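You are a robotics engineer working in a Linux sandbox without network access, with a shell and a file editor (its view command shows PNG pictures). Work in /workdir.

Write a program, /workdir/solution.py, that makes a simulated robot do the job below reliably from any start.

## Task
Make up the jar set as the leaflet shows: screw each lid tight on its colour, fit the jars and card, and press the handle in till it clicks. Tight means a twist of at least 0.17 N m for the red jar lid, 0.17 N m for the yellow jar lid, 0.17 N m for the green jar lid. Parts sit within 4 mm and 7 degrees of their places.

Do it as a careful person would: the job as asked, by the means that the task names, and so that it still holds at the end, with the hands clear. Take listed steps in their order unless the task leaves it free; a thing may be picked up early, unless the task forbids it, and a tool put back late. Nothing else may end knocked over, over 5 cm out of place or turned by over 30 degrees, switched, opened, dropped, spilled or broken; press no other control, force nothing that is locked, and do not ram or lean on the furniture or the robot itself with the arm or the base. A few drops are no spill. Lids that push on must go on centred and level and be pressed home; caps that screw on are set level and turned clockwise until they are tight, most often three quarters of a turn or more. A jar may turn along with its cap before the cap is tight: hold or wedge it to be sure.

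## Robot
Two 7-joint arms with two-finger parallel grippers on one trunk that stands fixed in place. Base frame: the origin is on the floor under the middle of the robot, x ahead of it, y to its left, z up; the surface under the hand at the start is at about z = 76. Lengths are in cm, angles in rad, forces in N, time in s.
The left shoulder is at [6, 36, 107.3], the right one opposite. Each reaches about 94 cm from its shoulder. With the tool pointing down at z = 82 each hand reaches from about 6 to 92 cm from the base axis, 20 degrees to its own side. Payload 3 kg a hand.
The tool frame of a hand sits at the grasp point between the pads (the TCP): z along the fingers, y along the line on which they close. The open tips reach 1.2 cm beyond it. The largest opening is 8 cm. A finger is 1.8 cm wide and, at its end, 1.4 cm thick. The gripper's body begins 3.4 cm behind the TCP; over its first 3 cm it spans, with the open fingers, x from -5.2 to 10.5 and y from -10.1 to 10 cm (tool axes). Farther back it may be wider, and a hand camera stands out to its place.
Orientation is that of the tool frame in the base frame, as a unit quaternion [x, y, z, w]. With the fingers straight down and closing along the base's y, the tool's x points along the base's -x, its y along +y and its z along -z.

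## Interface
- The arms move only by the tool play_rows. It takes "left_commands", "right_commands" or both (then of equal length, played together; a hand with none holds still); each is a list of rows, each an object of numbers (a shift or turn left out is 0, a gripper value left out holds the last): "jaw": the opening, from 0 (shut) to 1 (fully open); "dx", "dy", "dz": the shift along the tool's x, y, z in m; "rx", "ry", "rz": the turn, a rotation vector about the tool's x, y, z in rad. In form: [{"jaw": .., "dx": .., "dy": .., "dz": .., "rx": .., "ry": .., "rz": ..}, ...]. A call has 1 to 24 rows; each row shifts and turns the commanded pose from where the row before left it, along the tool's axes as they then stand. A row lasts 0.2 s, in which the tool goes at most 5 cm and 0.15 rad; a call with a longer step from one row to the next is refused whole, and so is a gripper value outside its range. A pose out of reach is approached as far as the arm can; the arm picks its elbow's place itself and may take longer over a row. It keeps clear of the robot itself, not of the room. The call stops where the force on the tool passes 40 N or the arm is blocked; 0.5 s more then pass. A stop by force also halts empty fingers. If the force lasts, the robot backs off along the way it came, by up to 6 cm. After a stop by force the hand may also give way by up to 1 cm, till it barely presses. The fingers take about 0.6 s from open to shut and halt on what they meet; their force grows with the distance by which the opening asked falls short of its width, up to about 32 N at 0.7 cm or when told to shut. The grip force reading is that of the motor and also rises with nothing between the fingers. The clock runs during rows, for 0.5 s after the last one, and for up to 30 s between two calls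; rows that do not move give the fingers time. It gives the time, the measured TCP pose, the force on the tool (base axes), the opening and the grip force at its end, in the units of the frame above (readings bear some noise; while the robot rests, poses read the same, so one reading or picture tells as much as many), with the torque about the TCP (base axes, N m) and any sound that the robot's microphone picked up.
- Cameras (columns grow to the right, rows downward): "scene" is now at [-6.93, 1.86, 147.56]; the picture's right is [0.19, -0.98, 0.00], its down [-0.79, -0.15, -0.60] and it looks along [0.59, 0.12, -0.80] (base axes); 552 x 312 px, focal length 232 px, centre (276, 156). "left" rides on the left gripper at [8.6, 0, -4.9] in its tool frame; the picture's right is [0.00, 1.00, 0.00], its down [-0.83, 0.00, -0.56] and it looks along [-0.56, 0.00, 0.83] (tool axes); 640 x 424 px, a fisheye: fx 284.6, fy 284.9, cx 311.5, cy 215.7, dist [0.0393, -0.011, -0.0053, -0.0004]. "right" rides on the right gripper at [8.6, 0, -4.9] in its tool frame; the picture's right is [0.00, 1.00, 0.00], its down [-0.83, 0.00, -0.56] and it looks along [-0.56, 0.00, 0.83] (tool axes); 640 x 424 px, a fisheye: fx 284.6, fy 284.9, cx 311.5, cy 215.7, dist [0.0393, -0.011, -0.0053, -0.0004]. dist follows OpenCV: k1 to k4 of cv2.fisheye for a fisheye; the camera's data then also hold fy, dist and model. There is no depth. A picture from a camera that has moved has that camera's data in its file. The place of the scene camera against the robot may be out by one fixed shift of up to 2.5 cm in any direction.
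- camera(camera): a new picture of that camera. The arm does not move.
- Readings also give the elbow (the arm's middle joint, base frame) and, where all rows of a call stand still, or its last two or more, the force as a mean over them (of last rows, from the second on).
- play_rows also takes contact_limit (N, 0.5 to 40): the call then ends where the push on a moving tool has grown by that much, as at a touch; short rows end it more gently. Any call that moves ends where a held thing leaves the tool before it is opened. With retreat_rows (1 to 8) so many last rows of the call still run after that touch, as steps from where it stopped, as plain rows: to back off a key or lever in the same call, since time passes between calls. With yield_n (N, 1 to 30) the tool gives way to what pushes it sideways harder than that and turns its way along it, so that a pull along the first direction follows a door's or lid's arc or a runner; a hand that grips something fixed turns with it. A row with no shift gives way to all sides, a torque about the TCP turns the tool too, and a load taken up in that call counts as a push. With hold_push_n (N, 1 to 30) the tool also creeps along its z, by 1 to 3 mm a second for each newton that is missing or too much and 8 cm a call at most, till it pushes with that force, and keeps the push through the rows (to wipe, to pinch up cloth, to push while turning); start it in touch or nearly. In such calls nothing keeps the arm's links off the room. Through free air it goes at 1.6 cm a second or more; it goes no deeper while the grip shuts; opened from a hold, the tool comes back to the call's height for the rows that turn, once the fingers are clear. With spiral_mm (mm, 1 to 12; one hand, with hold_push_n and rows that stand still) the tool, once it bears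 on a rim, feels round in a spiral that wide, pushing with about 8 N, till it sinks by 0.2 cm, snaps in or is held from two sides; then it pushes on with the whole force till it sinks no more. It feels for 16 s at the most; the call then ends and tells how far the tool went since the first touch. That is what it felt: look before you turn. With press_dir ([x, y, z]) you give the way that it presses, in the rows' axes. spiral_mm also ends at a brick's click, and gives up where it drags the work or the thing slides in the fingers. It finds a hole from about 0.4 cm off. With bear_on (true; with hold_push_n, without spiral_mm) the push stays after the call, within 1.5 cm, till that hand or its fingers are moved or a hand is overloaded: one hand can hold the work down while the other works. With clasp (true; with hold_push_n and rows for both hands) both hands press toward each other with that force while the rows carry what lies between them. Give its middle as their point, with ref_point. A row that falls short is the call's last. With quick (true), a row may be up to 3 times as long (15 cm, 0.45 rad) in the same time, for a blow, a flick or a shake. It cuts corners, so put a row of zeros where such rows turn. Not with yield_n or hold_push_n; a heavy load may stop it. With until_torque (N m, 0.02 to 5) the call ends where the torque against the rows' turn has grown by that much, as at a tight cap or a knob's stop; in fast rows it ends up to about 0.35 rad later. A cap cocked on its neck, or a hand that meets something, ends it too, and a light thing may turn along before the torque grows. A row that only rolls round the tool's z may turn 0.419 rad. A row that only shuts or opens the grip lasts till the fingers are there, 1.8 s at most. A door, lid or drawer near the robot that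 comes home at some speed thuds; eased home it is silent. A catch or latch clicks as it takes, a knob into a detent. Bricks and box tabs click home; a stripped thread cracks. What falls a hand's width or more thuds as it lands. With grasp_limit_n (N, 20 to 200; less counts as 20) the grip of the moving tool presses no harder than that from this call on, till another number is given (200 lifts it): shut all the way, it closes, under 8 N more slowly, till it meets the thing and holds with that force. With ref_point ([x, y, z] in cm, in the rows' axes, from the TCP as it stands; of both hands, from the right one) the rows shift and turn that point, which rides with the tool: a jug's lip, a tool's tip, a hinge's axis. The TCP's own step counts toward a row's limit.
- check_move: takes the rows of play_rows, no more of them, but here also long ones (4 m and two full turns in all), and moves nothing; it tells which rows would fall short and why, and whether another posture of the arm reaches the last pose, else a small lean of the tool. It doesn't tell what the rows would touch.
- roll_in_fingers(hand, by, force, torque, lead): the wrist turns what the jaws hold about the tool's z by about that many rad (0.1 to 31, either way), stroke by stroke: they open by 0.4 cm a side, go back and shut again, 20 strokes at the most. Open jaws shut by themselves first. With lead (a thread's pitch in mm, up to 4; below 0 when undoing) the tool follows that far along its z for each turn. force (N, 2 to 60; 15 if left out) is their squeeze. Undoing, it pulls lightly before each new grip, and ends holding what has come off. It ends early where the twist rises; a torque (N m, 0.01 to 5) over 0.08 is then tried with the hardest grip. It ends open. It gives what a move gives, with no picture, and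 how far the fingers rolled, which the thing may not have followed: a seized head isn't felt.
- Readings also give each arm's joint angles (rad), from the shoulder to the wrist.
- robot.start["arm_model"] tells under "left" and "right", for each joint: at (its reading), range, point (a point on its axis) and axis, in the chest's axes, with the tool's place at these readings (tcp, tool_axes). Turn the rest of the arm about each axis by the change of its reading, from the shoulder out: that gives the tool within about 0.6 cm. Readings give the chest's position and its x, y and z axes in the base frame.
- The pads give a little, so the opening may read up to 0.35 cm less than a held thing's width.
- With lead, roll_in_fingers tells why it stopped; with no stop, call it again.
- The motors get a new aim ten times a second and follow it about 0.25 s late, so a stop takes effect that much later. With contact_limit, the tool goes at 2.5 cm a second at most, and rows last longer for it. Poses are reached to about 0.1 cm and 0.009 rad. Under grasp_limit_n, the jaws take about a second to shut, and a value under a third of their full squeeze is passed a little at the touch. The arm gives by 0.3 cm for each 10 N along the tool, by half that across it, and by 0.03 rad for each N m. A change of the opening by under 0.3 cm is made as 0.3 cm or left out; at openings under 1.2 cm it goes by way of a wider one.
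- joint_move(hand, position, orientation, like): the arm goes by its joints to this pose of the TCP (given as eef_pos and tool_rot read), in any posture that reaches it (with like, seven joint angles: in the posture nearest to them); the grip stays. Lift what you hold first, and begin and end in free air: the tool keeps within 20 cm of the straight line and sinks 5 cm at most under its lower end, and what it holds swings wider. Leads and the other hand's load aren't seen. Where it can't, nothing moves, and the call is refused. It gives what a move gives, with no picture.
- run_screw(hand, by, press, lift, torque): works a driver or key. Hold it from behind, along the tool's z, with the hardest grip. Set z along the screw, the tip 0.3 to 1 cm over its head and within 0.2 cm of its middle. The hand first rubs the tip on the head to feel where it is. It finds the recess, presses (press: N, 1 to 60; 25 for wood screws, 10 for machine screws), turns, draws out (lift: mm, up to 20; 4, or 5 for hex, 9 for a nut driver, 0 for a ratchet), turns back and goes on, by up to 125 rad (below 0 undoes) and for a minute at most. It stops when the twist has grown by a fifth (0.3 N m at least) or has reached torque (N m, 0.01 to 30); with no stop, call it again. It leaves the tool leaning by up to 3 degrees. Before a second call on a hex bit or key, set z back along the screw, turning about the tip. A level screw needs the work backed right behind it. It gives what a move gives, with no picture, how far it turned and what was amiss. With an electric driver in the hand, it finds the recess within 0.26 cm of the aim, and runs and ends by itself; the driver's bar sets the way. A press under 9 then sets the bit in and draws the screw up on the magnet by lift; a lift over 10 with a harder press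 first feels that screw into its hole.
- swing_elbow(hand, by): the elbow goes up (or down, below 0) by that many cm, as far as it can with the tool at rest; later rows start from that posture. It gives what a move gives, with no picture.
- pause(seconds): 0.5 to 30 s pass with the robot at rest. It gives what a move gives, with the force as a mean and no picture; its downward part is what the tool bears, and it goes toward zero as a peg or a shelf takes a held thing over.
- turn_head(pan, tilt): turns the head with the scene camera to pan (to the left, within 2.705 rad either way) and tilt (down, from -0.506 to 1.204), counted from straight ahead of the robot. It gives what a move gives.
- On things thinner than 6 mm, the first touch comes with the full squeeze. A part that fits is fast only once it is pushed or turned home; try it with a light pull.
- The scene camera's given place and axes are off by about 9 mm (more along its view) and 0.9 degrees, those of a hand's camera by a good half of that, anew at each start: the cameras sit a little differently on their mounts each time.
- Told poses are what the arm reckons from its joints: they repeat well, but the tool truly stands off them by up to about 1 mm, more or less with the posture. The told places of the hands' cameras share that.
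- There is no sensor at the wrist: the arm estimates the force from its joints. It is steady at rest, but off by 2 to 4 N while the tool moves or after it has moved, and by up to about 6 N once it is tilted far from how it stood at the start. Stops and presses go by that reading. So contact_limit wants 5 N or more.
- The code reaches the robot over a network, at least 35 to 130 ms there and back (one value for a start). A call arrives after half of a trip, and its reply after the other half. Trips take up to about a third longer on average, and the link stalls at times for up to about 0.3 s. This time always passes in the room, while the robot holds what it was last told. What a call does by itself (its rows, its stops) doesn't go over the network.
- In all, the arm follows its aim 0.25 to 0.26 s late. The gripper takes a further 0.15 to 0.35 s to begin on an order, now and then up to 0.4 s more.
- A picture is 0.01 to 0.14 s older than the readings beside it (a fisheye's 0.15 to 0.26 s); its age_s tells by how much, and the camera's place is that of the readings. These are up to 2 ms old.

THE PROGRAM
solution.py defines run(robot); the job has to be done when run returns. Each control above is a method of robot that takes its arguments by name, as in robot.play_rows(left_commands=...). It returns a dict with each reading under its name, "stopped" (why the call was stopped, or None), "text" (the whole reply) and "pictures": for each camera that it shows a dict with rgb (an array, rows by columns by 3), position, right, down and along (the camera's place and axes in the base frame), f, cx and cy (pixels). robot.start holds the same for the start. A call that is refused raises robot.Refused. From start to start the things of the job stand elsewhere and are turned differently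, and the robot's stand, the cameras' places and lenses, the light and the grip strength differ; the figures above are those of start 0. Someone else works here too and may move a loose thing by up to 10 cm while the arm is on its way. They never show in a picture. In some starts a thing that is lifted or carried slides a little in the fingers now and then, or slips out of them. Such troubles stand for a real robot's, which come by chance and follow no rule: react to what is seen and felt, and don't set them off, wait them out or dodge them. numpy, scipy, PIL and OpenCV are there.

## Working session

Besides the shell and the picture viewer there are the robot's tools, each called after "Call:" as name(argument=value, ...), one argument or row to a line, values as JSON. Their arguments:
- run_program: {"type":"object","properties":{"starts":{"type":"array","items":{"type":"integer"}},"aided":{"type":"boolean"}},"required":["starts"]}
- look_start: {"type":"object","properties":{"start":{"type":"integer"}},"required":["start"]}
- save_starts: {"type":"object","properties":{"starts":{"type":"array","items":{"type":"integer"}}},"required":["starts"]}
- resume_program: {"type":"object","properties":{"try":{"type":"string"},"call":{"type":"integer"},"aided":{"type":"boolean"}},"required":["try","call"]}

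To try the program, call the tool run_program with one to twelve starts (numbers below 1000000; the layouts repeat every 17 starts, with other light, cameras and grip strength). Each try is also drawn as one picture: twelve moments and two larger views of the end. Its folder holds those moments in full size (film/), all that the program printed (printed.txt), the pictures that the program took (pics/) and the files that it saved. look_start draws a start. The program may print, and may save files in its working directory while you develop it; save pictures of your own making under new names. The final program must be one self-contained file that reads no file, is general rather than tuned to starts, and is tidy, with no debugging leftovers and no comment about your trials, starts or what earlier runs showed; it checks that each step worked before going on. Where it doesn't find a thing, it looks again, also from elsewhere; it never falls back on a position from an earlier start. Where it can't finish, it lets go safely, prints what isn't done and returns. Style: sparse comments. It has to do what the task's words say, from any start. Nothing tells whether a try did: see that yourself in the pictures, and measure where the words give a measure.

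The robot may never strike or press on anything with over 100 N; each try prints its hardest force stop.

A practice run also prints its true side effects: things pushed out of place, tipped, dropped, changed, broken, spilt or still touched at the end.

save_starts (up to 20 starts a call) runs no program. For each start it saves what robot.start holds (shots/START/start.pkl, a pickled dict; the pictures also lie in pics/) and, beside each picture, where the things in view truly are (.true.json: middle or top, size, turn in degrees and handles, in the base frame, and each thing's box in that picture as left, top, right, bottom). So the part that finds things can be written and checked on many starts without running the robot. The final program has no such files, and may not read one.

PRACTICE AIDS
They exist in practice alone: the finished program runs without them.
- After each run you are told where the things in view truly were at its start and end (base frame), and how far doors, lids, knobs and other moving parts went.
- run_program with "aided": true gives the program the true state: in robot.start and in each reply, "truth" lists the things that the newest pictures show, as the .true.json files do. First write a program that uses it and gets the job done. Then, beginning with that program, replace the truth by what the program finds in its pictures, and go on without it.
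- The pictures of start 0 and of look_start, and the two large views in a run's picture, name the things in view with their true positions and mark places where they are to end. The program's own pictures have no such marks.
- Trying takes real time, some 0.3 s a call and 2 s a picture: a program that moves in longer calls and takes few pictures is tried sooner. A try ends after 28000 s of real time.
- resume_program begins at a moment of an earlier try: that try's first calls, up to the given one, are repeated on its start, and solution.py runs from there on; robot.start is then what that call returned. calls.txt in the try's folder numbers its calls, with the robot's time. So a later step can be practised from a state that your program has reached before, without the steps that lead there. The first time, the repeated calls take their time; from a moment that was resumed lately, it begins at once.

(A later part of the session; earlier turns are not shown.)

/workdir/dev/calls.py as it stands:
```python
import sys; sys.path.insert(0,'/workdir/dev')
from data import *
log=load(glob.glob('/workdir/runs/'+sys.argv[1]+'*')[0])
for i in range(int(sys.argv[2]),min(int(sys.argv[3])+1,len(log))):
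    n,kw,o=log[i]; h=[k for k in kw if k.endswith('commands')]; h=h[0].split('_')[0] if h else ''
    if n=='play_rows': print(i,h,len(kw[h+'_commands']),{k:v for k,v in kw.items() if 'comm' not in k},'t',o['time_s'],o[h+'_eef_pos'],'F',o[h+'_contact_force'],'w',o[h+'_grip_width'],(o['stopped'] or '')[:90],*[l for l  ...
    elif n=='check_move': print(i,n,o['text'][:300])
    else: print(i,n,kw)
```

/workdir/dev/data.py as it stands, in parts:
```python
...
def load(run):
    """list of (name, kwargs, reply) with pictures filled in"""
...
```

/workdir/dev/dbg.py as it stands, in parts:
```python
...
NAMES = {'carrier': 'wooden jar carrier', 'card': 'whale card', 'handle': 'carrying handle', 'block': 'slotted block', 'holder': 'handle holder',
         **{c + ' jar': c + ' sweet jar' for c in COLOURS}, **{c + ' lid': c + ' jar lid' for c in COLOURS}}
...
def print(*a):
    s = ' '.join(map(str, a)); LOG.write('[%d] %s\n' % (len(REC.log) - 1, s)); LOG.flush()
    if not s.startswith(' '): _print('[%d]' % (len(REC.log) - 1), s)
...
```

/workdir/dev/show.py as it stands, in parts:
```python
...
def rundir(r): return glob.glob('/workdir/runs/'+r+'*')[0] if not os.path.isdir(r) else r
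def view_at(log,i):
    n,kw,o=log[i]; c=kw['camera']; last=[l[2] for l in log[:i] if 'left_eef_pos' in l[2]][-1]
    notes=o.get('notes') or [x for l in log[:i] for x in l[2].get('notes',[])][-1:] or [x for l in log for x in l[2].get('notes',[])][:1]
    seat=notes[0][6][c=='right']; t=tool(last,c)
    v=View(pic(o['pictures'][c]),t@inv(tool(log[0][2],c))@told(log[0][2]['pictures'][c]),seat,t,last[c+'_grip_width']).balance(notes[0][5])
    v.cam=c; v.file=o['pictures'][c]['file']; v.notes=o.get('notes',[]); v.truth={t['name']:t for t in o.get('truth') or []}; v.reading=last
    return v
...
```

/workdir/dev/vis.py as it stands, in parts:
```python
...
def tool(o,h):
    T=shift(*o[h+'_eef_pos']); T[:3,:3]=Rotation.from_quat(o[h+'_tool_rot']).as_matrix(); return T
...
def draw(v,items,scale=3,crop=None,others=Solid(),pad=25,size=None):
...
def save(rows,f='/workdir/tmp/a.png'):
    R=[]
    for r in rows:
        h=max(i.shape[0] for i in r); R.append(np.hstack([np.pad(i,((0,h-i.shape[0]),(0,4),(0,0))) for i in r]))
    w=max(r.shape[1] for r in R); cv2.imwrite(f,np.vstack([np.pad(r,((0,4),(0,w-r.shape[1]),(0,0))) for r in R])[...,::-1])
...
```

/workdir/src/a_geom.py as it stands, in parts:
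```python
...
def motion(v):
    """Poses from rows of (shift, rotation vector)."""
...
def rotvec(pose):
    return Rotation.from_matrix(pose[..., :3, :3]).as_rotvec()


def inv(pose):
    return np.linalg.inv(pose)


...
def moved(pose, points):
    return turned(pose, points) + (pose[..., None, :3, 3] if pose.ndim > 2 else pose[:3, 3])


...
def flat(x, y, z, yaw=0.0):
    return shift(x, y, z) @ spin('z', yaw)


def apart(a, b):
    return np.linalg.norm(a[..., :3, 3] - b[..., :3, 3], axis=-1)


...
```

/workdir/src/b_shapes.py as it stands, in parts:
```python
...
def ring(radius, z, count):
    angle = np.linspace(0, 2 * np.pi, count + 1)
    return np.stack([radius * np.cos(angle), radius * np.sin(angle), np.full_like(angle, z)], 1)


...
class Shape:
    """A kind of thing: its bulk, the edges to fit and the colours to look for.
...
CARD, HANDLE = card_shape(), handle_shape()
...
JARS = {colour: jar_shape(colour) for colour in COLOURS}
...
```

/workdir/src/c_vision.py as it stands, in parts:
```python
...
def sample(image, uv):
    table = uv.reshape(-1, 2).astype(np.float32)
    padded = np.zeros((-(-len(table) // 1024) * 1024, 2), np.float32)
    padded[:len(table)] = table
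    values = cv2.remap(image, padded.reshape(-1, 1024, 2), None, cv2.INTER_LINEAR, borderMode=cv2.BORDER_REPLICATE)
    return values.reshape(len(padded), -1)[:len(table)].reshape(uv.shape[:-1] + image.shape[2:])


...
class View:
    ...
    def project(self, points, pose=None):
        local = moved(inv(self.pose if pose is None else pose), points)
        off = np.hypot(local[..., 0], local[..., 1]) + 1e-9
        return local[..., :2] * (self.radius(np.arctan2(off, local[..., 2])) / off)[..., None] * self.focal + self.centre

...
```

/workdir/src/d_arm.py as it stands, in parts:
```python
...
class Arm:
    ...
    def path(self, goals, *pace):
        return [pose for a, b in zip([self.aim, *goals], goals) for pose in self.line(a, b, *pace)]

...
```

```bash
cd /workdir && cat > tmp/tq.py <<'E'
import pickle,sys,numpy as np
for run in sys.argv[1:]:
    log=pickle.load(open(f'runs/{run}/log.pkl','rb'))
    for i,(n,kw,o) in enumerate(log):
        if 138<=i<=192 and 'left_ft_torque' in o:
            print(i,n[:6],'U' if 'until_torque' in kw else ' ', o['left_ft_torque'], o['left_contact_force'], (o['stopped'] or '')[:60])
E
python tmp/tq.py 022_start5
```

```text
138 play_r   [0.12, -0.07, 0.19] [-0.6, -1.3, -0.1] stopped in row 7 (left hand): the force on the tool changed 
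139 play_r U [-0.21, 0.02, 0.02] [-2.7, 1.9, 6.7] 
140 play_r U [0.01, -0.07, -0.05] [-3.0, 0.7, 7.0] 
142 play_r   [0.01, 0.1, 0.0] [-0.1, -0.7, -0.8] 
143 play_r   [0.07, -0.03, -0.01] [-0.7, -0.8, 0.8] 
144 pause   [0.05, -0.02, -0.01] [-0.7, -0.8, 0.8] 
145 play_r   [0.22, -0.13, 0.04] [-2.3, -1.3, 0.3] 
146 play_r   [0.15, -0.06, -0.02] [-1.8, -0.4, 0.7] 
147 play_r U [-0.12, -0.19, 0.09] [-2.9, 0.3, 8.4] 
148 play_r U [-0.07, -0.03, -0.15] [-2.5, -1.1, 8.9] 
150 play_r   [0.02, -0.12, -0.22] [-1.3, -1.1, 0.5] 
151 play_r   [-0.04, -0.16, -0.24] [-1.4, -0.4, -0.3] 
152 pause   [-0.04, -0.15, -0.22] [-1.3, -0.5, -0.3] 
153 play_r   [0.06, -0.02, -0.11] [-1.3, -0.9, -0.1] 
154 play_r   [0.1, -0.07, -0.11] [-1.7, -1.2, -0.3] 
155 play_r U [0.02, -0.08, 0.11] [-4.4, 1.6, 8.7] 
156 play_r U [0.04, 0.08, 0.09] [-2.2, -0.4, 7.1] 
158 play_r   [0.06, 0.06, 0.08] [-0.8, -1.9, 0.3] 
159 play_r   [0.02, -0.03, 0.01] [-0.5, -1.4, -1.2] 
160 pause   [0.0, 0.0, 0.02] [-0.5, -1.3, -1.2] 
161 play_r   [-0.05, 0.04, 0.02] [-1.3, -1.5, -0.7] 
162 play_r   [-0.11, 0.02, 0.01] [-1.2, -1.4, -0.7] 
163 play_r U [0.11, 0.12, -0.01] [-2.7, 0.6, 10.0] 
165 play_r U [-0.02, 0.05, -0.07] [-3.4, 1.2, 8.4] 
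167 play_r U [0.07, 0.0, 0.0] [-0.5, -1.0, 6.7] 
169 play_r   [0.0, -0.1, 0.05] [-0.8, -0.1, -0.3] 
170 play_r   [0.11, -0.08, 0.09] [-1.5, -1.0, -0.5] 
171 pause   [0.12, -0.09, 0.1] [-1.4, -1.0, -0.5] 
172 play_r   [0.09, -0.14, 0.13] [-1.2, -0.8, -0.4] 
173 play_r   [0.0, -0.08, 0.12] [-1.2, -0.9, 0.1] 
174 play_r U [0.25, 0.07, 0.0] [-3.3, 0.6, 10.0] 
176 play_r U [0.13, -0.11, -0.06] [-3.5, 0.0, 8.5] 
178 play_r U [0.13, -0.13, 0.23] [-3.2, 1.4, 6.4] 
180 play_r   [0.02, -0.2, -0.02] [-1.3, 0.0, -0.7] 
181 play_r   [0.12, -0.01, -0.06] [-1.1, -1.1, -0.1] 
182 pause   [0.04, -0.03, 0.02] [-1.1, -0.4, -0.5] 
183 play_r   [0.06, -0.01, 0.0] [-0.6, -0.8, -0.5] 
184 play_r   [0.02, -0.05, 0.01] [-1.0, -0.5, -0.3] 
185 play_r U [0.11, -0.07, 0.0] [-1.6, -0.5, 1.2] stopped in row 6 (left hand): the torque grew by the amount 
187 play_r U [0.24, -0.24, 0.32] [-1.1, -0.8, 6.0] 
189 play_r U [0.24, 0.07, 0.43] [-0.5, -1.0, 4.4] 
191 play_r   [0.05, 0.02, 0.13] [-0.7, -0.5, 0.4] 
192 play_r   [0.02, 0.04, -0.05] [-1.2, -0.7, -1.0] 
```

```bash
cd /workdir && grep -E 'yellow jar|carrier|drag' runs/022_start14/debug.txt | cut -c1-140 | awk -F'[][]' '$2>=90 && $2<=262' | grep -v 'load' | tail -42
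```

```text
[90]    confirm yellow jar was (0.12 0.07 0.13 0.3 0.0) fit (0.09 0.07 0.13 0.2 0.0) sh 0.92 n 11 lk 0.80
[95] yellow jar: it slipped from the fingers
[105]    refound yellow jar was (0.09 0.09 0.11 1.4 0.0)
[106]    way yellow jar left 0.8 grip 0 twist -98 -41
[110]    confirm yellow jar was (0.09 0.09 0.11 1.4 0.0) fit (0.07 0.07 0.11 1.2 0.0) sh 1.00 n 12 lk 0.93
[117]    confirm carrier was (0.11 -0.00 0.00 -0.7 0.0) fit (0.05 0.13 0.00 -0.3 0.0) sh 0.77 n 65 lk 0.93
[120]    confirm carrier was (0.05 0.13 0.00 -0.3 0.0) fit (0.18 0.14 0.00 -0.3 0.0) sh 0.65 n 22 lk 0.85
[128]    confirm carrier was (0.08 0.04 0.00 -0.3 0.0) fit (0.00 0.05 0.00 -0.8 0.0) sh 0.88 n 60 lk 0.88
[128]    confirm yellow jar was (-0.01 0.08 0.05 0.2 0.0) fit (0.05 0.01 0.05 -0.1 0.0) sh 0.67 n 16 lk 0.70
[139]    confirm carrier was (0.00 0.05 0.00 -0.8 0.0) fit (-0.06 0.06 0.00 -0.3 0.0) sh 0.84 n 46 lk 0.89
[142]    confirm carrier was (-0.06 0.06 0.00 -0.3 0.0) fit (-0.03 -0.01 0.00 -0.5 0.0) sh 0.83 n 24 lk 0.85
[150]    confirm carrier was (-0.03 -0.01 0.00 -0.5 0.0) fit (-0.02 0.07 0.00 -0.6 0.0) sh 0.86 n 55 lk 0.62
[161]    confirm carrier was (-0.02 0.07 0.00 -0.6 0.0) fit (0.00 0.05 0.00 -0.5 0.0) sh 0.85 n 46 lk 0.89
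[164]    confirm carrier was (0.00 0.05 0.00 -0.5 0.0) fit (0.00 -0.10 0.00 -0.6 0.0) sh 0.91 n 29 lk 0.68
[172]    confirm carrier was (0.00 -0.10 0.00 -0.6 0.0) fit (0.04 0.07 0.00 -0.7 0.0) sh 0.93 n 28 lk 0.76
[175]    confirm carrier was (0.04 0.07 0.00 -0.7 0.0) fit (0.04 -0.07 0.00 -0.8 0.0) sh 1.00 n 29 lk 0.70
[181]    confirm carrier was (0.04 -0.07 0.00 -0.8 0.0) fit (-0.04 -0.09 0.00 -0.4 0.0) sh 0.89 n 33 lk 0.87
[189]    confirm carrier was (-0.04 0.01 0.00 -0.4 0.0) fit (0.01 0.01 0.00 -0.5 0.0) sh 0.88 n 45 lk 0.87
[197]    confirm carrier was (-0.09 0.01 0.00 -0.5 0.0) fit (-0.04 0.00 0.00 -0.2 0.0) sh 0.90 n 47 lk 0.87
[204]    confirm carrier was (-0.04 0.00 0.00 -0.2 0.0) fit (-0.05 0.08 0.00 -0.4 0.0) sh 1.00 n 14 lk 0.84
[206]    confirm carrier was (-0.05 0.08 0.00 -0.4 0.0) fit (0.04 0.06 0.00 -0.3 0.0) sh 0.71 n 15 lk 0.69
[208]    confirm carrier was (0.04 0.06 0.00 -0.3 0.0) fit (0.01 0.08 0.00 -0.2 0.0) sh 0.72 n 34 lk 0.86
[210]    confirm carrier was (0.01 0.08 0.00 -0.2 0.0) fit (0.02 0.02 0.00 -0.2 0.0) sh 0.90 n 46 lk 0.87
[217]    confirm carrier was (0.02 0.02 0.00 -0.2 0.0) fit (-0.00 0.08 0.00 -0.2 0.0) sh 1.00 n 7 lk 0.84
[219]    confirm carrier was (0.02 0.02 0.00 -0.2 0.0) fit (0.07 0.05 0.00 -0.3 0.0) sh 0.70 n 21 lk 0.87
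[221]    confirm carrier was (0.07 0.05 0.00 -0.3 0.0) fit (0.07 -0.01 0.00 -0.2 0.0) sh 0.88 n 45 lk 0.87
[228]    confirm carrier was (0.07 -0.01 0.00 -0.2 0.0) fit (0.07 -0.02 0.00 -0.5 0.0) sh 0.84 n 21 lk 0.67
[230]    confirm carrier was (-2.63 0.68 0.00 22.5 0.0) fit (-2.63 0.68 0.00 22.5 0.0) sh 0.00 n 0 lk 0.32
[232]    confirm carrier was (-5.03 2.98 0.00 50.5 0.0) fit (-5.09 2.99 0.00 50.1 0.0) sh 0.64 n 28 lk 0.14
[238]    confirm carrier was (-4.79 3.29 0.00 47.7 0.0) fit (-4.73 3.19 0.00 47.5 0.0) sh 0.59 n 32 lk 0.09
[248]    refound carrier was (-1.80 -1.35 0.10 0.4 0.0)
[260]    confirm carrier was (-1.80 -1.35 0.10 0.4 0.0) fit (-1.70 -1.32 0.10 0.4 0.0) sh 0.68 n 50 lk 0.54
[260]    confirm yellow jar was (-1.76 -1.38 0.15 0.0 0.0) fit (-1.70 -1.27 0.15 0.0 0.0) sh 0.47 n 9 lk 0.23
```

```bash
cd /workdir && cat dev/show.py dev/data.py dev/vis.py; grep -n "hold_push\|spiral" dev/*.py | cut -c1-220
```

```text
"""show.py run cols scale call...  : pictures taken at these calls, with the fits noted there"""
import sys,glob; sys.path.insert(0,'/workdir/dev')
from vis import *
for f in ('d_arm','e_parts'): exec(compile(open(f'/workdir/src/{f}.py').read(), f, 'exec'))
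def rundir(r): return glob.glob('/workdir/runs/'+r+'*')[0] if not os.path.isdir(r) else r
def view_at(log,i):
    n,kw,o=log[i]; c=kw['camera']; last=[l[2] for l in log[:i] if 'left_eef_pos' in l[2]][-1]
    notes=o.get('notes') or [x for l in log[:i] for x in l[2].get('notes',[])][-1:] or [x for l in log for x in l[2].get('notes',[])][:1]
    seat=notes[0][6][c=='right']; t=tool(last,c)
    v=View(pic(o['pictures'][c]),t@inv(tool(log[0][2],c))@told(log[0][2]['pictures'][c]),seat,t,last[c+'_grip_width']).balance(notes[0][5])
    v.cam=c; v.file=o['pictures'][c]['file']; v.notes=o.get('notes',[]); v.truth={t['name']:t for t in o.get('truth') or []}; v.reading=last
    return v
if __name__=='__main__':
    log=load(rundir(sys.argv[1])); cols=int(sys.argv[2]); sc=float(sys.argv[3]); I=[]
    for i in map(int,sys.argv[4:]):
        while log[i][0]!='camera': i-=1
        v=view_at(log,i); im=np.ascontiguousarray(draw(v,[(PARTS[n[1]].shape,n[3] if n[3] is not None else n[2]) for n in v.notes],sc))
        cv2.putText(im,str(i),(5,18),0,.6,(255,255,0),2); I.append(im)
    save([I[k:k+cols] for k in range(0,len(I),cols)])
import sys, glob, os, pickle, json, numpy as np, cv2
def load(run):
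    """list of (name, kwargs, reply) with pictures filled in"""
    d = run if os.path.isdir(run) else '/workdir/runs/' + run
    log = pickle.load(open(d + '/log.pkl', 'rb'))
    files = sorted((f for f in glob.glob(d + '/pics/*.png') if not os.path.basename(f).startswith('000_')), key=lambda f: int(os.path.basename(f).split('_')[0]))
    k = 0
    for name, kw, o in log:
        for c, p in o['pictures'].items():
            if name == 'start': f = d + f'/pics/000_{c}.png'
            else: f = files[k]; k += 1; assert c in f, (f, c)
            p['file'] = f
    return log
def pic(p):
    p = dict(p); p['rgb'] = cv2.imread(p['file'])[..., ::-1].copy(); return p
def surveys():
    return sorted(glob.glob('/workdir/runs/01[56]_start*'), key=lambda s: int(s.split('start')[1]))
def truths(log):
    T = {}
    for _, _, o in log:
        for t in o.get('truth') or []: T[t['name']] = t
    return T
import sys, time; sys.path.insert(0,'/workdir/dev')
from data import *
for f in ('a_geom','b_shapes','c_vision'): exec(compile(open(f'/workdir/src/{f}.py').read(), f, 'exec'))
def tool(o,h):
    T=shift(*o[h+'_eef_pos']); T[:3,:3]=Rotation.from_quat(o[h+'_tool_rot']).as_matrix(); return T
def told(p):
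    T=shift(*p['position']); T[:3,:3]=Rotation.from_matrix(np.stack([p[k] for k in ('right','down','along')],1)).as_matrix(); return T
def views_of(log, mounts=None):
    last=log[0][2]; out=[]
    for n,kw,o in log:
        if 'left_eef_pos' in o: last=o
        for c,p in o['pictures'].items():
            hd=() if c=='scene' else (tool(last,c),last[c+'_grip_width'])
            tl=told(p) if c=='scene' else tool(last,c)@inv(tool(log[0][2],c))@told(log[0][2]['pictures'][c])
            v=View(pic(p),tl,np.eye(4) if not mounts or c not in mounts else mounts[c],*hd); v.truth={t['name']:t for t in o.get('truth') or []}; v.cam=c; v.first=n=='start'; v.file=p['file']; out.append(v)
    return out
def vec(T): return np.r_[T[:3,3],np.degrees(rotvec(T))]
def draw(v,items,scale=3,crop=None,others=Solid(),pad=25,size=None):
    im=cv2.imread(v.file)[...,::-1]
    E=[(Edges(s,p,v,0.2,others),s,p) for s,p in items]
    if crop:
        uv=v.project(np.vstack([moved(p,s.edges).reshape(-1,3) for s,p in items])); lo=np.clip(uv.min(0)-pad,0,[630,414]).astype(int); hi=np.clip(uv.max(0)+pad,lo+10,[640,424]).astype(int)
    else: lo=np.array([0,0]); hi=np.array(im.shape[1::-1])
    if size: scale=size/max(hi-lo)
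    im=cv2.resize(im[lo[1]:hi[1],lo[0]:hi[0]],None,fx=scale,fy=scale,interpolation=cv2.INTER_CUBIC)
    for e,s,p in E:
        for a,b in moved(p,s.edges[e.index]):
            q=((v.project(np.array([a*.75+b*.25,a*.25+b*.75]))-lo+.5)*scale-.5)*16
            cv2.line(im,tuple(q[0].astype(int)),tuple(q[1].astype(int)),(0,255,255),1,cv2.LINE_AA,4)
    return im[::-1,::-1] if v.cam!='scene' else im
def save(rows,f='/workdir/tmp/a.png'):
    R=[]
    for r in rows:
        h=max(i.shape[0] for i in r); R.append(np.hstack([np.pad(i,((0,h-i.shape[0]),(0,4),(0,0))) for i in r]))
    w=max(r.shape[1] for r in R); cv2.imwrite(f,np.vstack([np.pad(r,((0,4),(0,w-r.shape[1]),(0,0))) for r in R])[...,::-1])
np.set_printoptions(precision=2,suppress=True,linewidth=170)
NAMES={'carrier':'wooden jar carrier','card':'whale card','handle':'carrying handle','block':'slotted block','holder':'handle holder',**{c+' jar':c+' sweet jar' for c in COLOURS},**{c+' lid':c+' jar lid' for c in COLOURS}}
def error(name,pose,T):
    t=T[NAMES[name]]; mid={'carrier':(0,-0.91,1.5),'card':(0,0,2.3),'handle':(0,0,6.4),'block':(0,0,.85),'holder':(0,0,1.05)}.get(name,(0,0,3.65) if 'jar' in name else (0,0,.8))
    d=moved(pose,np.array(mid,float))-t['centre']; per=90 if 'jar' in name else 360 if name=='carrier' else 180
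    return np.r_[d,0 if 'lid' in name else wrap(yaw_of(pose)-t['yaw'],per),tilt_of(pose)-t['tilt']]
dev/ex3.py:31:            o = b.call('play_rows', left_commands=[dict(rz=0.0873)] * 3, hold_push_n=6); b.show('left', 'turn')
```

```bash
cd /workdir && awk -F'[][]' '$2>=366 && $2<=530' runs/022_start0/debug.txt | cut -c1-130; python dev/calls.py 022_start0 383 385 | cut -c1-160
```

```text
[366]    way card left 0.6 grip 0 twist -3 -46
[372]    confirm card was (0.04 -0.02 0.09 -0.0 0.0) fit (0.05 -0.04 0.09 -0.1 0.0) sh 0.71 n 42 lk 0.59
[376]    load card was (0.05 -0.04 0.09 -0.1 0.0) fit (0.03 0.10 -0.09 -0.3 0.3) sh 0.63 n 12 lk 0.00
[379]    confirm carrier was (0.08 0.11 0.00 -0.2 0.0) fit (0.13 0.04 0.00 -0.3 0.0) sh 0.81 n 55 lk 0.92
[379]    load card was (0.05 0.02 -0.13 -0.2 -0.1) fit (0.04 0.12 0.24 -0.1 -0.2) sh 0.95 n 20 lk 0.00
[382]    load card was (0.03 0.15 0.64 -0.2 0.2) fit (0.13 0.16 0.20 -0.2 0.1) sh 0.71 n 15 lk 0.00
[382]    confirm carrier was (0.13 0.04 0.00 -0.3 0.0) fit (0.10 0.01 0.00 0.0 0.0) sh 0.78 n 31 lk 0.65
[384]    short 1.46
[385] card: it did not go into its slot
[388]    confirm carrier was (0.10 0.01 0.00 0.0 0.0) fit (0.15 0.04 0.00 -0.2 0.0) sh 0.81 n 57 lk 0.92
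[388]    load card was (0.17 0.17 0.20 0.2 0.1) fit (0.17 0.22 0.37 0.2 0.1) sh 0.90 n 19 lk 0.00
[391]    load card was (0.18 0.17 0.37 -0.2 0.0) fit (0.24 0.18 -0.02 -0.2 0.0) sh 0.73 n 16 lk 0.00
[391]    confirm carrier was (0.15 0.04 0.00 -0.2 0.0) fit (0.11 0.05 0.00 -0.2 0.0) sh 0.77 n 30 lk 0.66
[393]    short 1.19
[394] card: it did not go into its slot
[397]    load card was (0.01 0.31 0.02 -0.3 -0.9) fit (0.01 0.33 0.17 -0.3 -0.9) sh 0.64 n 14 lk 0.00
[403]    way card left 0.6 grip 0 twist -2 -46
[409]    confirm card was (0.00 0.24 1.40 0.3 0.3) fit (0.04 -0.14 1.40 -0.3 0.3) sh 0.76 n 59 lk 0.64
[412] card: the fingers closed to 0.0 cm
[427]    confirm card was (0.04 -0.14 1.40 -0.3 0.3) fit (-0.18 -0.16 1.40 -0.2 0.3) sh 0.49 n 57 lk 0.78
[456]    found carrier was (0.11 0.05 0.00 -0.2 0.0)
[456]    found holder was (0.03 -0.03 0.13 -0.0 0.0)
[456]    found block was (0.04 -0.02 0.14 -0.0 0.0)
[456]    found red jar was (0.13 -0.04 0.05 0.5 0.0)
[456]    found red lid was (0.10 0.25 -0.11 0.0 0.0)
[456]    found yellow jar was (0.11 -0.03 0.05 -5.6 0.0)
[456]    found yellow lid was (0.02 0.04 0.09 0.0 0.0)
[456]    found green jar was (0.10 0.21 0.05 1.5 0.0)
[456]    found green lid was (0.13 0.11 0.07 0.0 0.0)
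[456]    found handle was (0.03 -0.03 0.08 -0.0 0.0)
[456]    found card was (0.04 0.28 0.09 -0.0 0.0)
[460]    way card left 0.9 grip 0 twist -3 -46
[466]    confirm card was (0.04 0.28 0.09 -0.0 0.0) fit (0.05 0.22 0.09 -0.2 0.0) sh 0.75 n 44 lk 0.58
[470]    load card was (0.05 0.22 0.09 -0.2 -1.0) fit (0.06 0.23 -0.14 -0.2 -0.6) sh 0.71 n 15 lk 0.00
[473]    confirm carrier was (0.11 0.05 0.00 -0.2 0.0) fit (0.17 0.05 0.00 -0.3 0.0) sh 0.80 n 57 lk 0.92
[473]    load card was (0.22 0.21 -0.16 -0.3 0.4) fit (0.19 0.22 0.16 -0.3 0.4) sh 0.81 n 17 lk 0.00
[476]    load card was (0.19 0.20 0.17 -0.3 0.0) fit (0.23 0.18 -0.29 -0.3 0.0) sh 0.67 n 14 lk 0.00
[476]    confirm carrier was (0.17 0.05 0.00 -0.3 0.0) fit (0.15 0.04 0.00 -0.1 0.0) sh 0.76 n 31 lk 0.68
[478]    short 0.23
[484]    confirm carrier was (0.25 0.04 0.00 -0.1 0.0) fit (0.17 0.04 0.00 -0.2 0.0) sh 0.79 n 44 lk 0.92
[484]    confirm card was (0.35 -0.04 0.00 -0.2 -4.0) fit (0.23 -0.18 0.00 -0.1 -4.0) sh 0.50 n 13 lk 0.82
[487]    way handle right 1.2 grip 0 twist -59 -27
[493]    confirm handle was (0.03 -0.03 0.08 -0.0 0.0) fit (0.07 -0.00 0.08 -0.1 0.0) sh 0.88 n 119 lk 0.90
[497]    load handle was (0.07 -0.00 0.08 -0.1 0.0) fit (0.06 0.00 -0.11 -0.3 0.2) sh 0.93 n 14 lk 0.00
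[500]    confirm carrier was (0.17 0.04 0.00 -0.2 0.0) fit (0.04 -0.06 0.00 -0.5 0.0) sh 0.71 n 5 lk 0.62
[510] handle: the carrier is not in sight
[513]    confirm carrier was (0.17 0.04 0.00 -0.2 0.0) fit (0.17 0.04 0.00 -0.2 0.0) sh 0.00 n 0 lk 0.62
[523] handle: the carrier is not in sight
[527]    load handle was (-0.12 0.03 0.68 -0.1 -0.8) fit (-0.08 0.05 -0.14 0.0 -0.7) sh 0.86 n 19 lk 0.00
383 left 1 {} t 623.9 [50.21, 9.45, 84.75] F [0.0, 0.0, -1.1] w 0.15 
384 left 8 {'contact_limit': 6} t 625.4 [50.33, 9.3, 84.0] F [0.2, 0.0, 1.0] w 0.15 stopped in row 5 (left hand): the force on the tool changed by as much as wa
385 left 1 {} t 626.1 [50.2, 9.55, 84.65] F [0.8, -1.1, 1.4] w 0.15 
```

```bash
cd /workdir && python dev/show.py 022_start0 3 0.9 376 379 382 388 391 124
```

```text
(no output)
```

View /workdir/tmp/a.png

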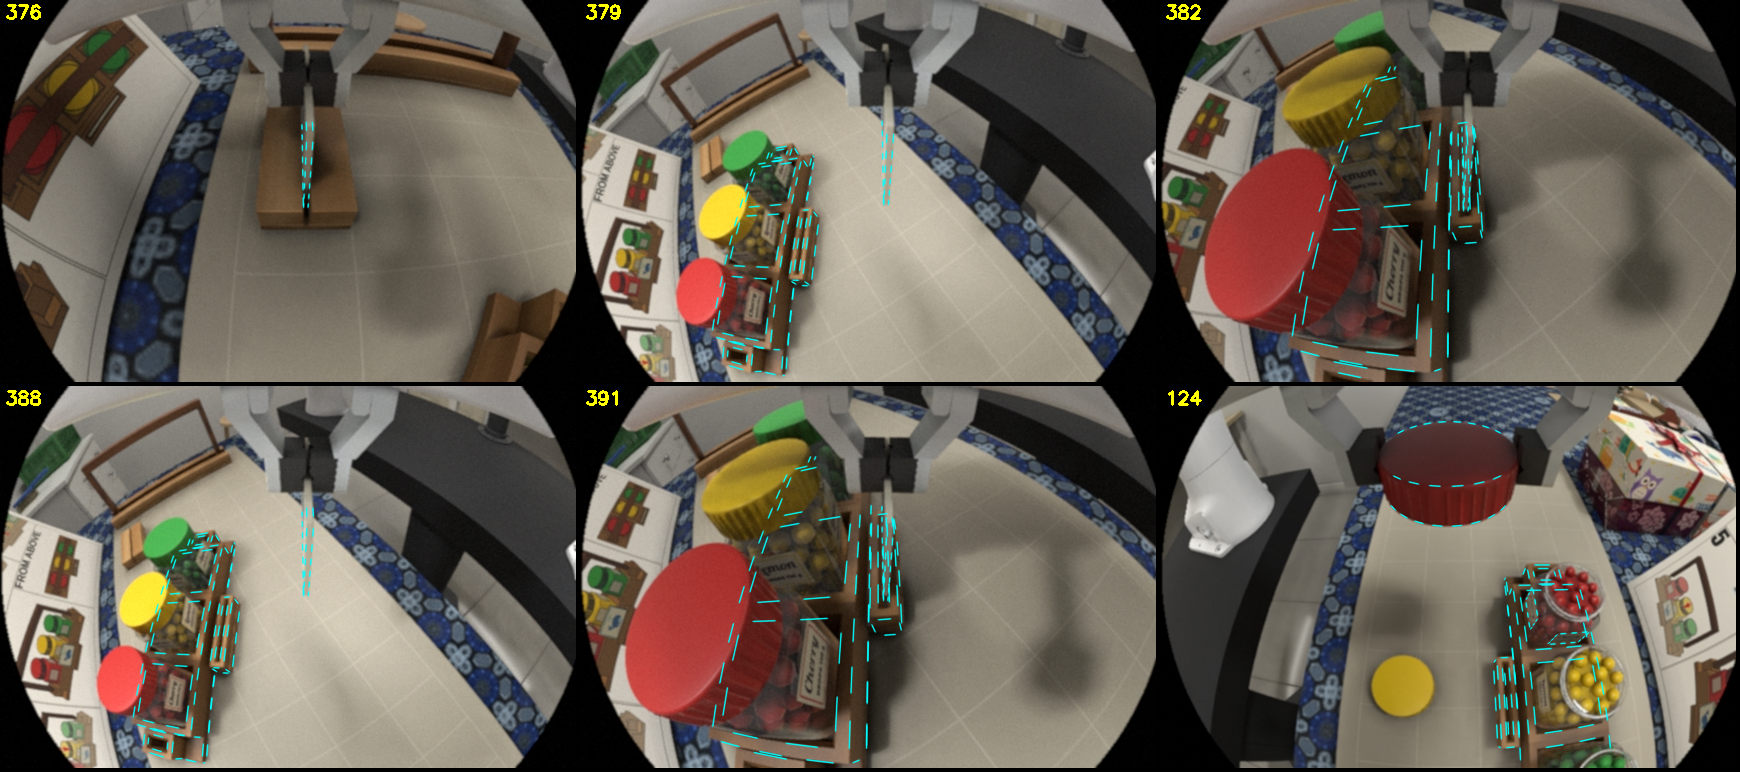

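```bash
cd /workdir && cat > tmp/trk.py <<'E'
import sys; sys.path.insert(0,'dev')
from vis import *
import collections
R=collections.defaultdict(list); seqs=[]
for run in glob.glob('runs/02[0-2]_start*'):
    log=pickle.load(open(run+'/log.pkl','rb'))
    for h in ('left','right'):
        cmd=tool(log[0][2],h); prev=None; errs=[]
        for i,(n,kw,o) in enumerate(log):
            if 'left_eef_pos' not in o: continue
            if n=='play_rows' and h+'_commands' in kw:
                c0=cmd.copy()
                for r in kw[h+'_commands']:
                    cmd=cmd@motion([100*r.get('dx',0),100*r.get('dy',0),100*r.get('dz',0),r.get('rx',0),r.get('ry',0),r.get('rz',0)])
                if o['stopped']: cmd=tool(o,h); prev=None; continue
                j=i+1 if log[i+1][0]=='pause' else i
                m=tool(log[j][2],h); e=m[:3,3]-cmd[:3,3]; L=apart(c0,cmd); A=np.degrees(np.linalg.norm(rotvec(inv(c0)@cmd)))
                if 'until_torque' in kw or abs(o[h+'_contact_force'][2])>4: prev=None; continue
                if prev is not None:
                    key=('none' if L<0.01 and A<0.1 else 'L<.5' if L<.5 else 'L<1.5' if L<1.5 else 'L<5' if L<5 else 'long')+(' turn' if A>5 else '')+(' pause' if j>i else '')
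                    R[key].append(np.r_[e-prev,prev,e])
                prev=e
for k in sorted(R):
    a=np.array(R[k]); print(k.ljust(18),len(a),'d',a[:,:3].std(0),'e0',a[:,3:6].std(0),'e1',a[:,6:].std(0),'mean',a[:,6:].mean(0))
E
python tmp/trk.py
```

```text
L<.5               41 d [0.03 0.04 0.03] e0 [0.04 0.07 0.06] e1 [0.06 0.07 0.05] mean [-0.    0.   -0.02]
L<.5 pause         8 d [0.03 0.02 0.03] e0 [0.05 0.04 0.05] e1 [0.07 0.05 0.04] mean [ 0.01 -0.    0.02]
L<.5 turn          59 d [0.04 0.05 0.08] e0 [0.05 0.05 0.16] e1 [0.05 0.06 0.16] mean [-0.02 -0.    0.25]
L<1.5              3 d [0.03 0.03 0.04] e0 [0.03 0.05 0.04] e1 [0.05 0.04 0.06] mean [-0.06 -0.01  0.  ]
L<1.5 pause        16 d [0.03 0.04 0.04] e0 [0.04 0.06 0.1 ] e1 [0.04 0.06 0.11] mean [0.01 0.01 0.01]
L<5                115 d [0.04 0.04 0.05] e0 [0.07 0.06 0.06] e1 [0.07 0.07 0.07] mean [-0.    0.   -0.01]
L<5 pause          19 d [0.03 0.03 0.1 ] e0 [0.04 0.04 0.08] e1 [0.04 0.05 0.03] mean [-0.03  0.01 -0.01]
L<5 turn           1 d [0. 0. 0.] e0 [0. 0. 0.] e1 [0. 0. 0.] mean [0.1  0.   0.03]
L<5 turn pause     28 d [0.04 0.04 0.04] e0 [0.06 0.05 0.07] e1 [0.06 0.05 0.07] mean [ 0.01  0.01 -0.02]
long               11 d [0.02 0.03 0.03] e0 [0.02 0.04 0.11] e1 [0.03 0.04 0.09] mean [-0.    0.01  0.05]
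long pause         75 d [0.05 0.04 0.09] e0 [0.09 0.06 0.09] e1 [0.08 0.06 0.05] mean [-0.03  0.03 -0.02]
long turn          36 d [0.06 0.06 0.06] e0 [0.07 0.05 0.07] e1 [0.07 0.05 0.07] mean [-0.   -0.   -0.01]
long turn pause    277 d [0.06 0.05 0.06] e0 [0.07 0.06 0.07] e1 [0.07 0.06 0.08] mean [-0.    0.01 -0.02]
none               142 d [0.02 0.03 0.04] e0 [0.06 0.06 0.17] e1 [0.06 0.06 0.17] mean [-0.01  0.    0.13]
none pause         51 d [0.02 0.02 0.05] e0 [0.06 0.06 0.18] e1 [0.05 0.06 0.18] mean [-0.02 -0.01  0.22]
```

```bash
cd /workdir && python dev/show.py 022_start0 3 0.9 484 493 497 500 503 509; python dev/calls.py 022_start0 497 500 | cut -c1-160
```

```text
497 camera {'camera': 'right'}
498 right 13 {} t 805.3 [62.77, 2.11, 100.33] F [-0.1, 0.6, -0.5] w 1.74 
499 pause {'seconds': 0.5}
500 camera {'camera': 'right'}
```

View /workdir/tmp/a.png

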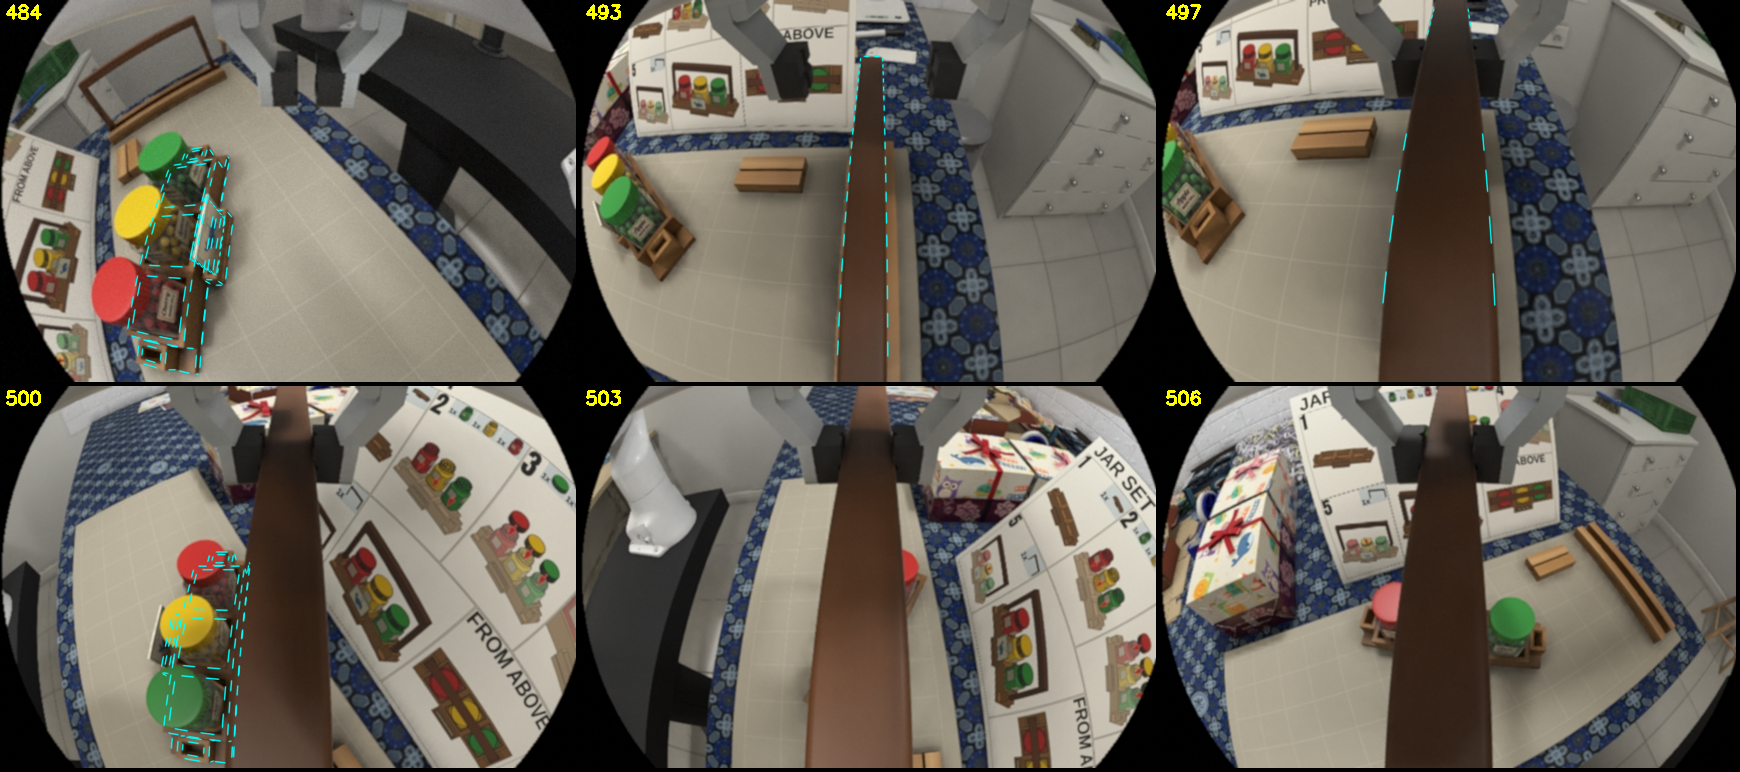

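```bash
cd /workdir && cat > tmp/rim.py <<'E'
import sys; sys.path.insert(0,'dev')
from show import *
I=[]
for run,i,name in (('022_start5',207,'yellow jar'),('022_start5',210,'yellow jar'),('022_start5',318,'green jar'),('022_start5',321,'green jar'),('022_start0',124,'red jar'),('022_start0',127,'red jar'),('022_start14',161,'red jar'),('022_start14',164,'red jar')):
    log=load(rundir(run)); v=view_at(log,i); t=[l[2]['truth'] for l in log[:i+1] if l[2].get('truth')]
    T={x['name']:x for tt in t for x in tt}[NAMES[name]]
    p=flat(*T['centre'][:2],T['centre'][2]-3.65+0.05,T['yaw'])
    r=ring(2.16,7.3,24); S=Shape(JARS['red'].bulk,np.array(list(zip(r,r[1:])))[::2])
    I.append(draw(v,[(S,p)],crop=True,size=430,pad=15))
save([I[:4],I[4:]])
E
python tmp/rim.py
```

```text
(no output)
```

View /workdir/tmp/a.png

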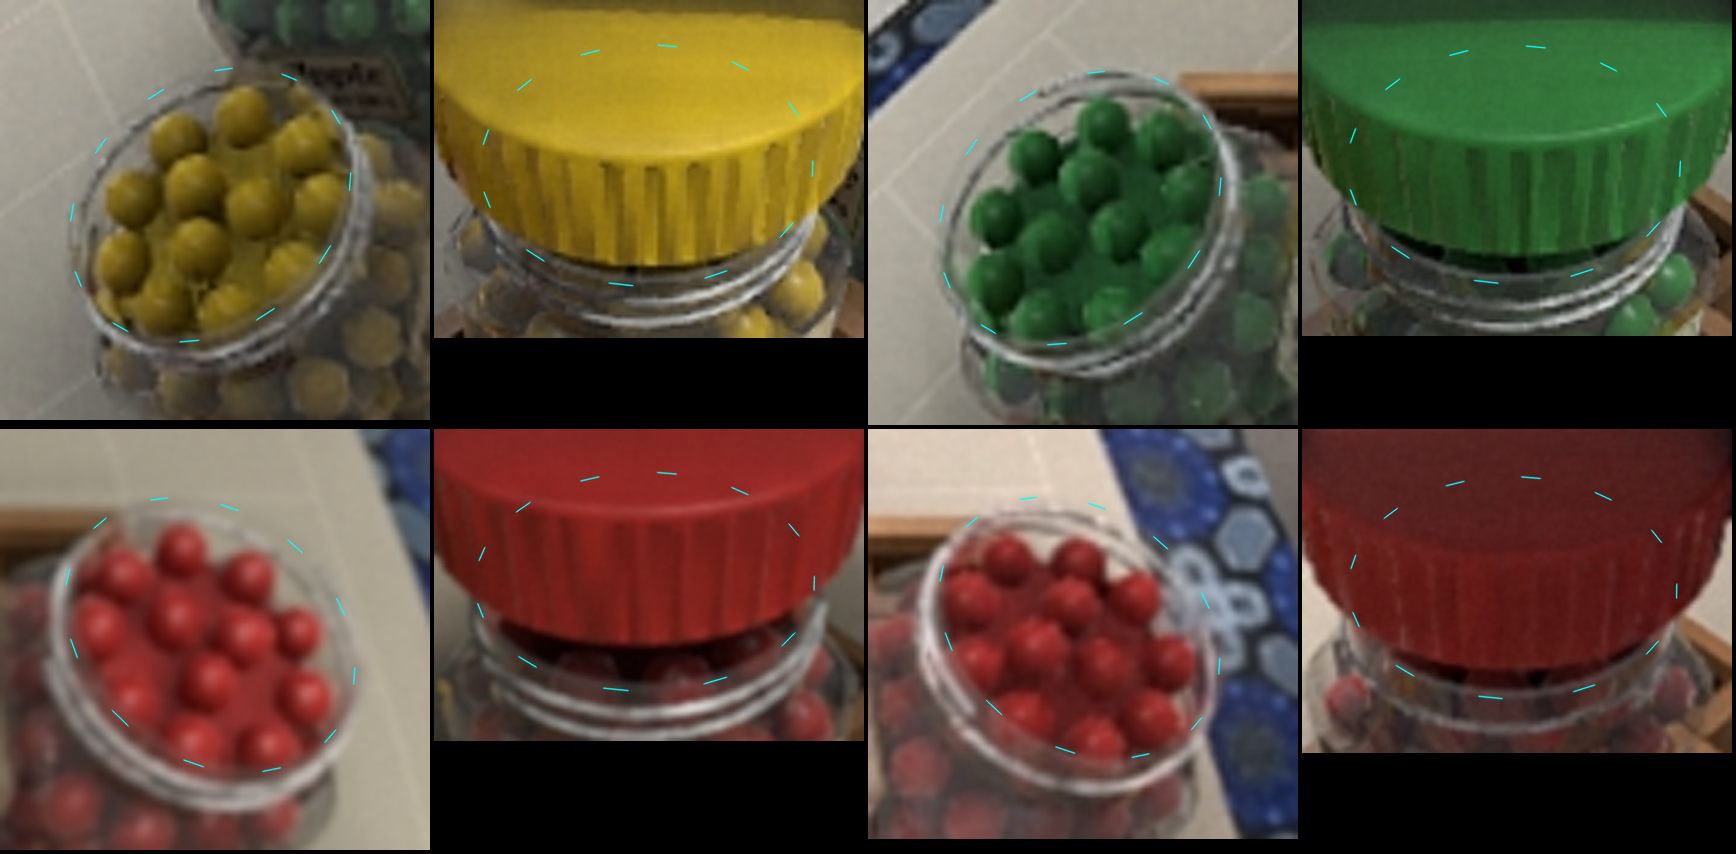

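```bash
cd /workdir && cat > tmp/card.py <<'E'
import sys; sys.path.insert(0,'dev')
from show import *
I=[]
for run,calls in (('022_start0',range(1,30)),('022_start1',range(1,30))):
    log=load(rundir(run)); w=[n for l in log for n in l[2].get('notes',[]) if n[1]=='card'][0][2]
    for i in list(calls)+[369]:
        if i<len(log) and log[i][0]=='camera':
            v=view_at(log,i); uv=v.project(moved(w,np.array([[0,0,2.5]])))
            if sample(v.clear,uv)[0]>0.9:
                im=np.ascontiguousarray(draw(v,[(Shape(CARD.bulk,CARD.edges[::8]),w)],crop=True,size=200,pad=12)); cv2.putText(im,'%d %.0f'%(i,(inv(w)@v.pose)[1,3]),(3,14),0,.5,(255,255,0),1); I.append(im)
save([I[k:k+7] for k in range(0,len(I),7)])
E
python tmp/card.py; grep -h -B1 -A1 "snap" runs/013*/printed.txt | cut -c1-250 | head; python - <<'E'
import pickle,glob
for f in glob.glob('/workdir/runs/*/log.pkl'):
    for i,(n,kw,o) in enumerate(pickle.load(open(f,'rb'))):
        h=[l for l in o.get('text','').split('\n') if l.startswith('heard')]
        if h: print(f.split('/')[3],i,h,o['left_contact_force'],o['right_contact_force'])
E
```

```text
STOPPED stopped in row 18 (right hand): the force on the tool changed by as much as was asked; the commanded pose now lies on the row's line, as far along as the tool got
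in [54.3, 7.91, 90.24] [0.8, 0.1, -1.9] 1.74 ['heard: snap', "stopped in row 18 (right hand): the force on the tool changed by as much as was asked; the commanded pose now lies on the row's line, as far along as the tool got"]
   TRUE carrying handle [[54.3, 7.9, 84.1], 90.0, 0, [77.7, 90.5]]
020_start12 193 ['heard: thud'] [1.4, -0.2, 0.8] [-0.4, -1.0, -0.7]
022_start14 76 ['heard: thud'] [-1.9, 0.8, -1.3] [-1.1, 0.8, 0.0]
```

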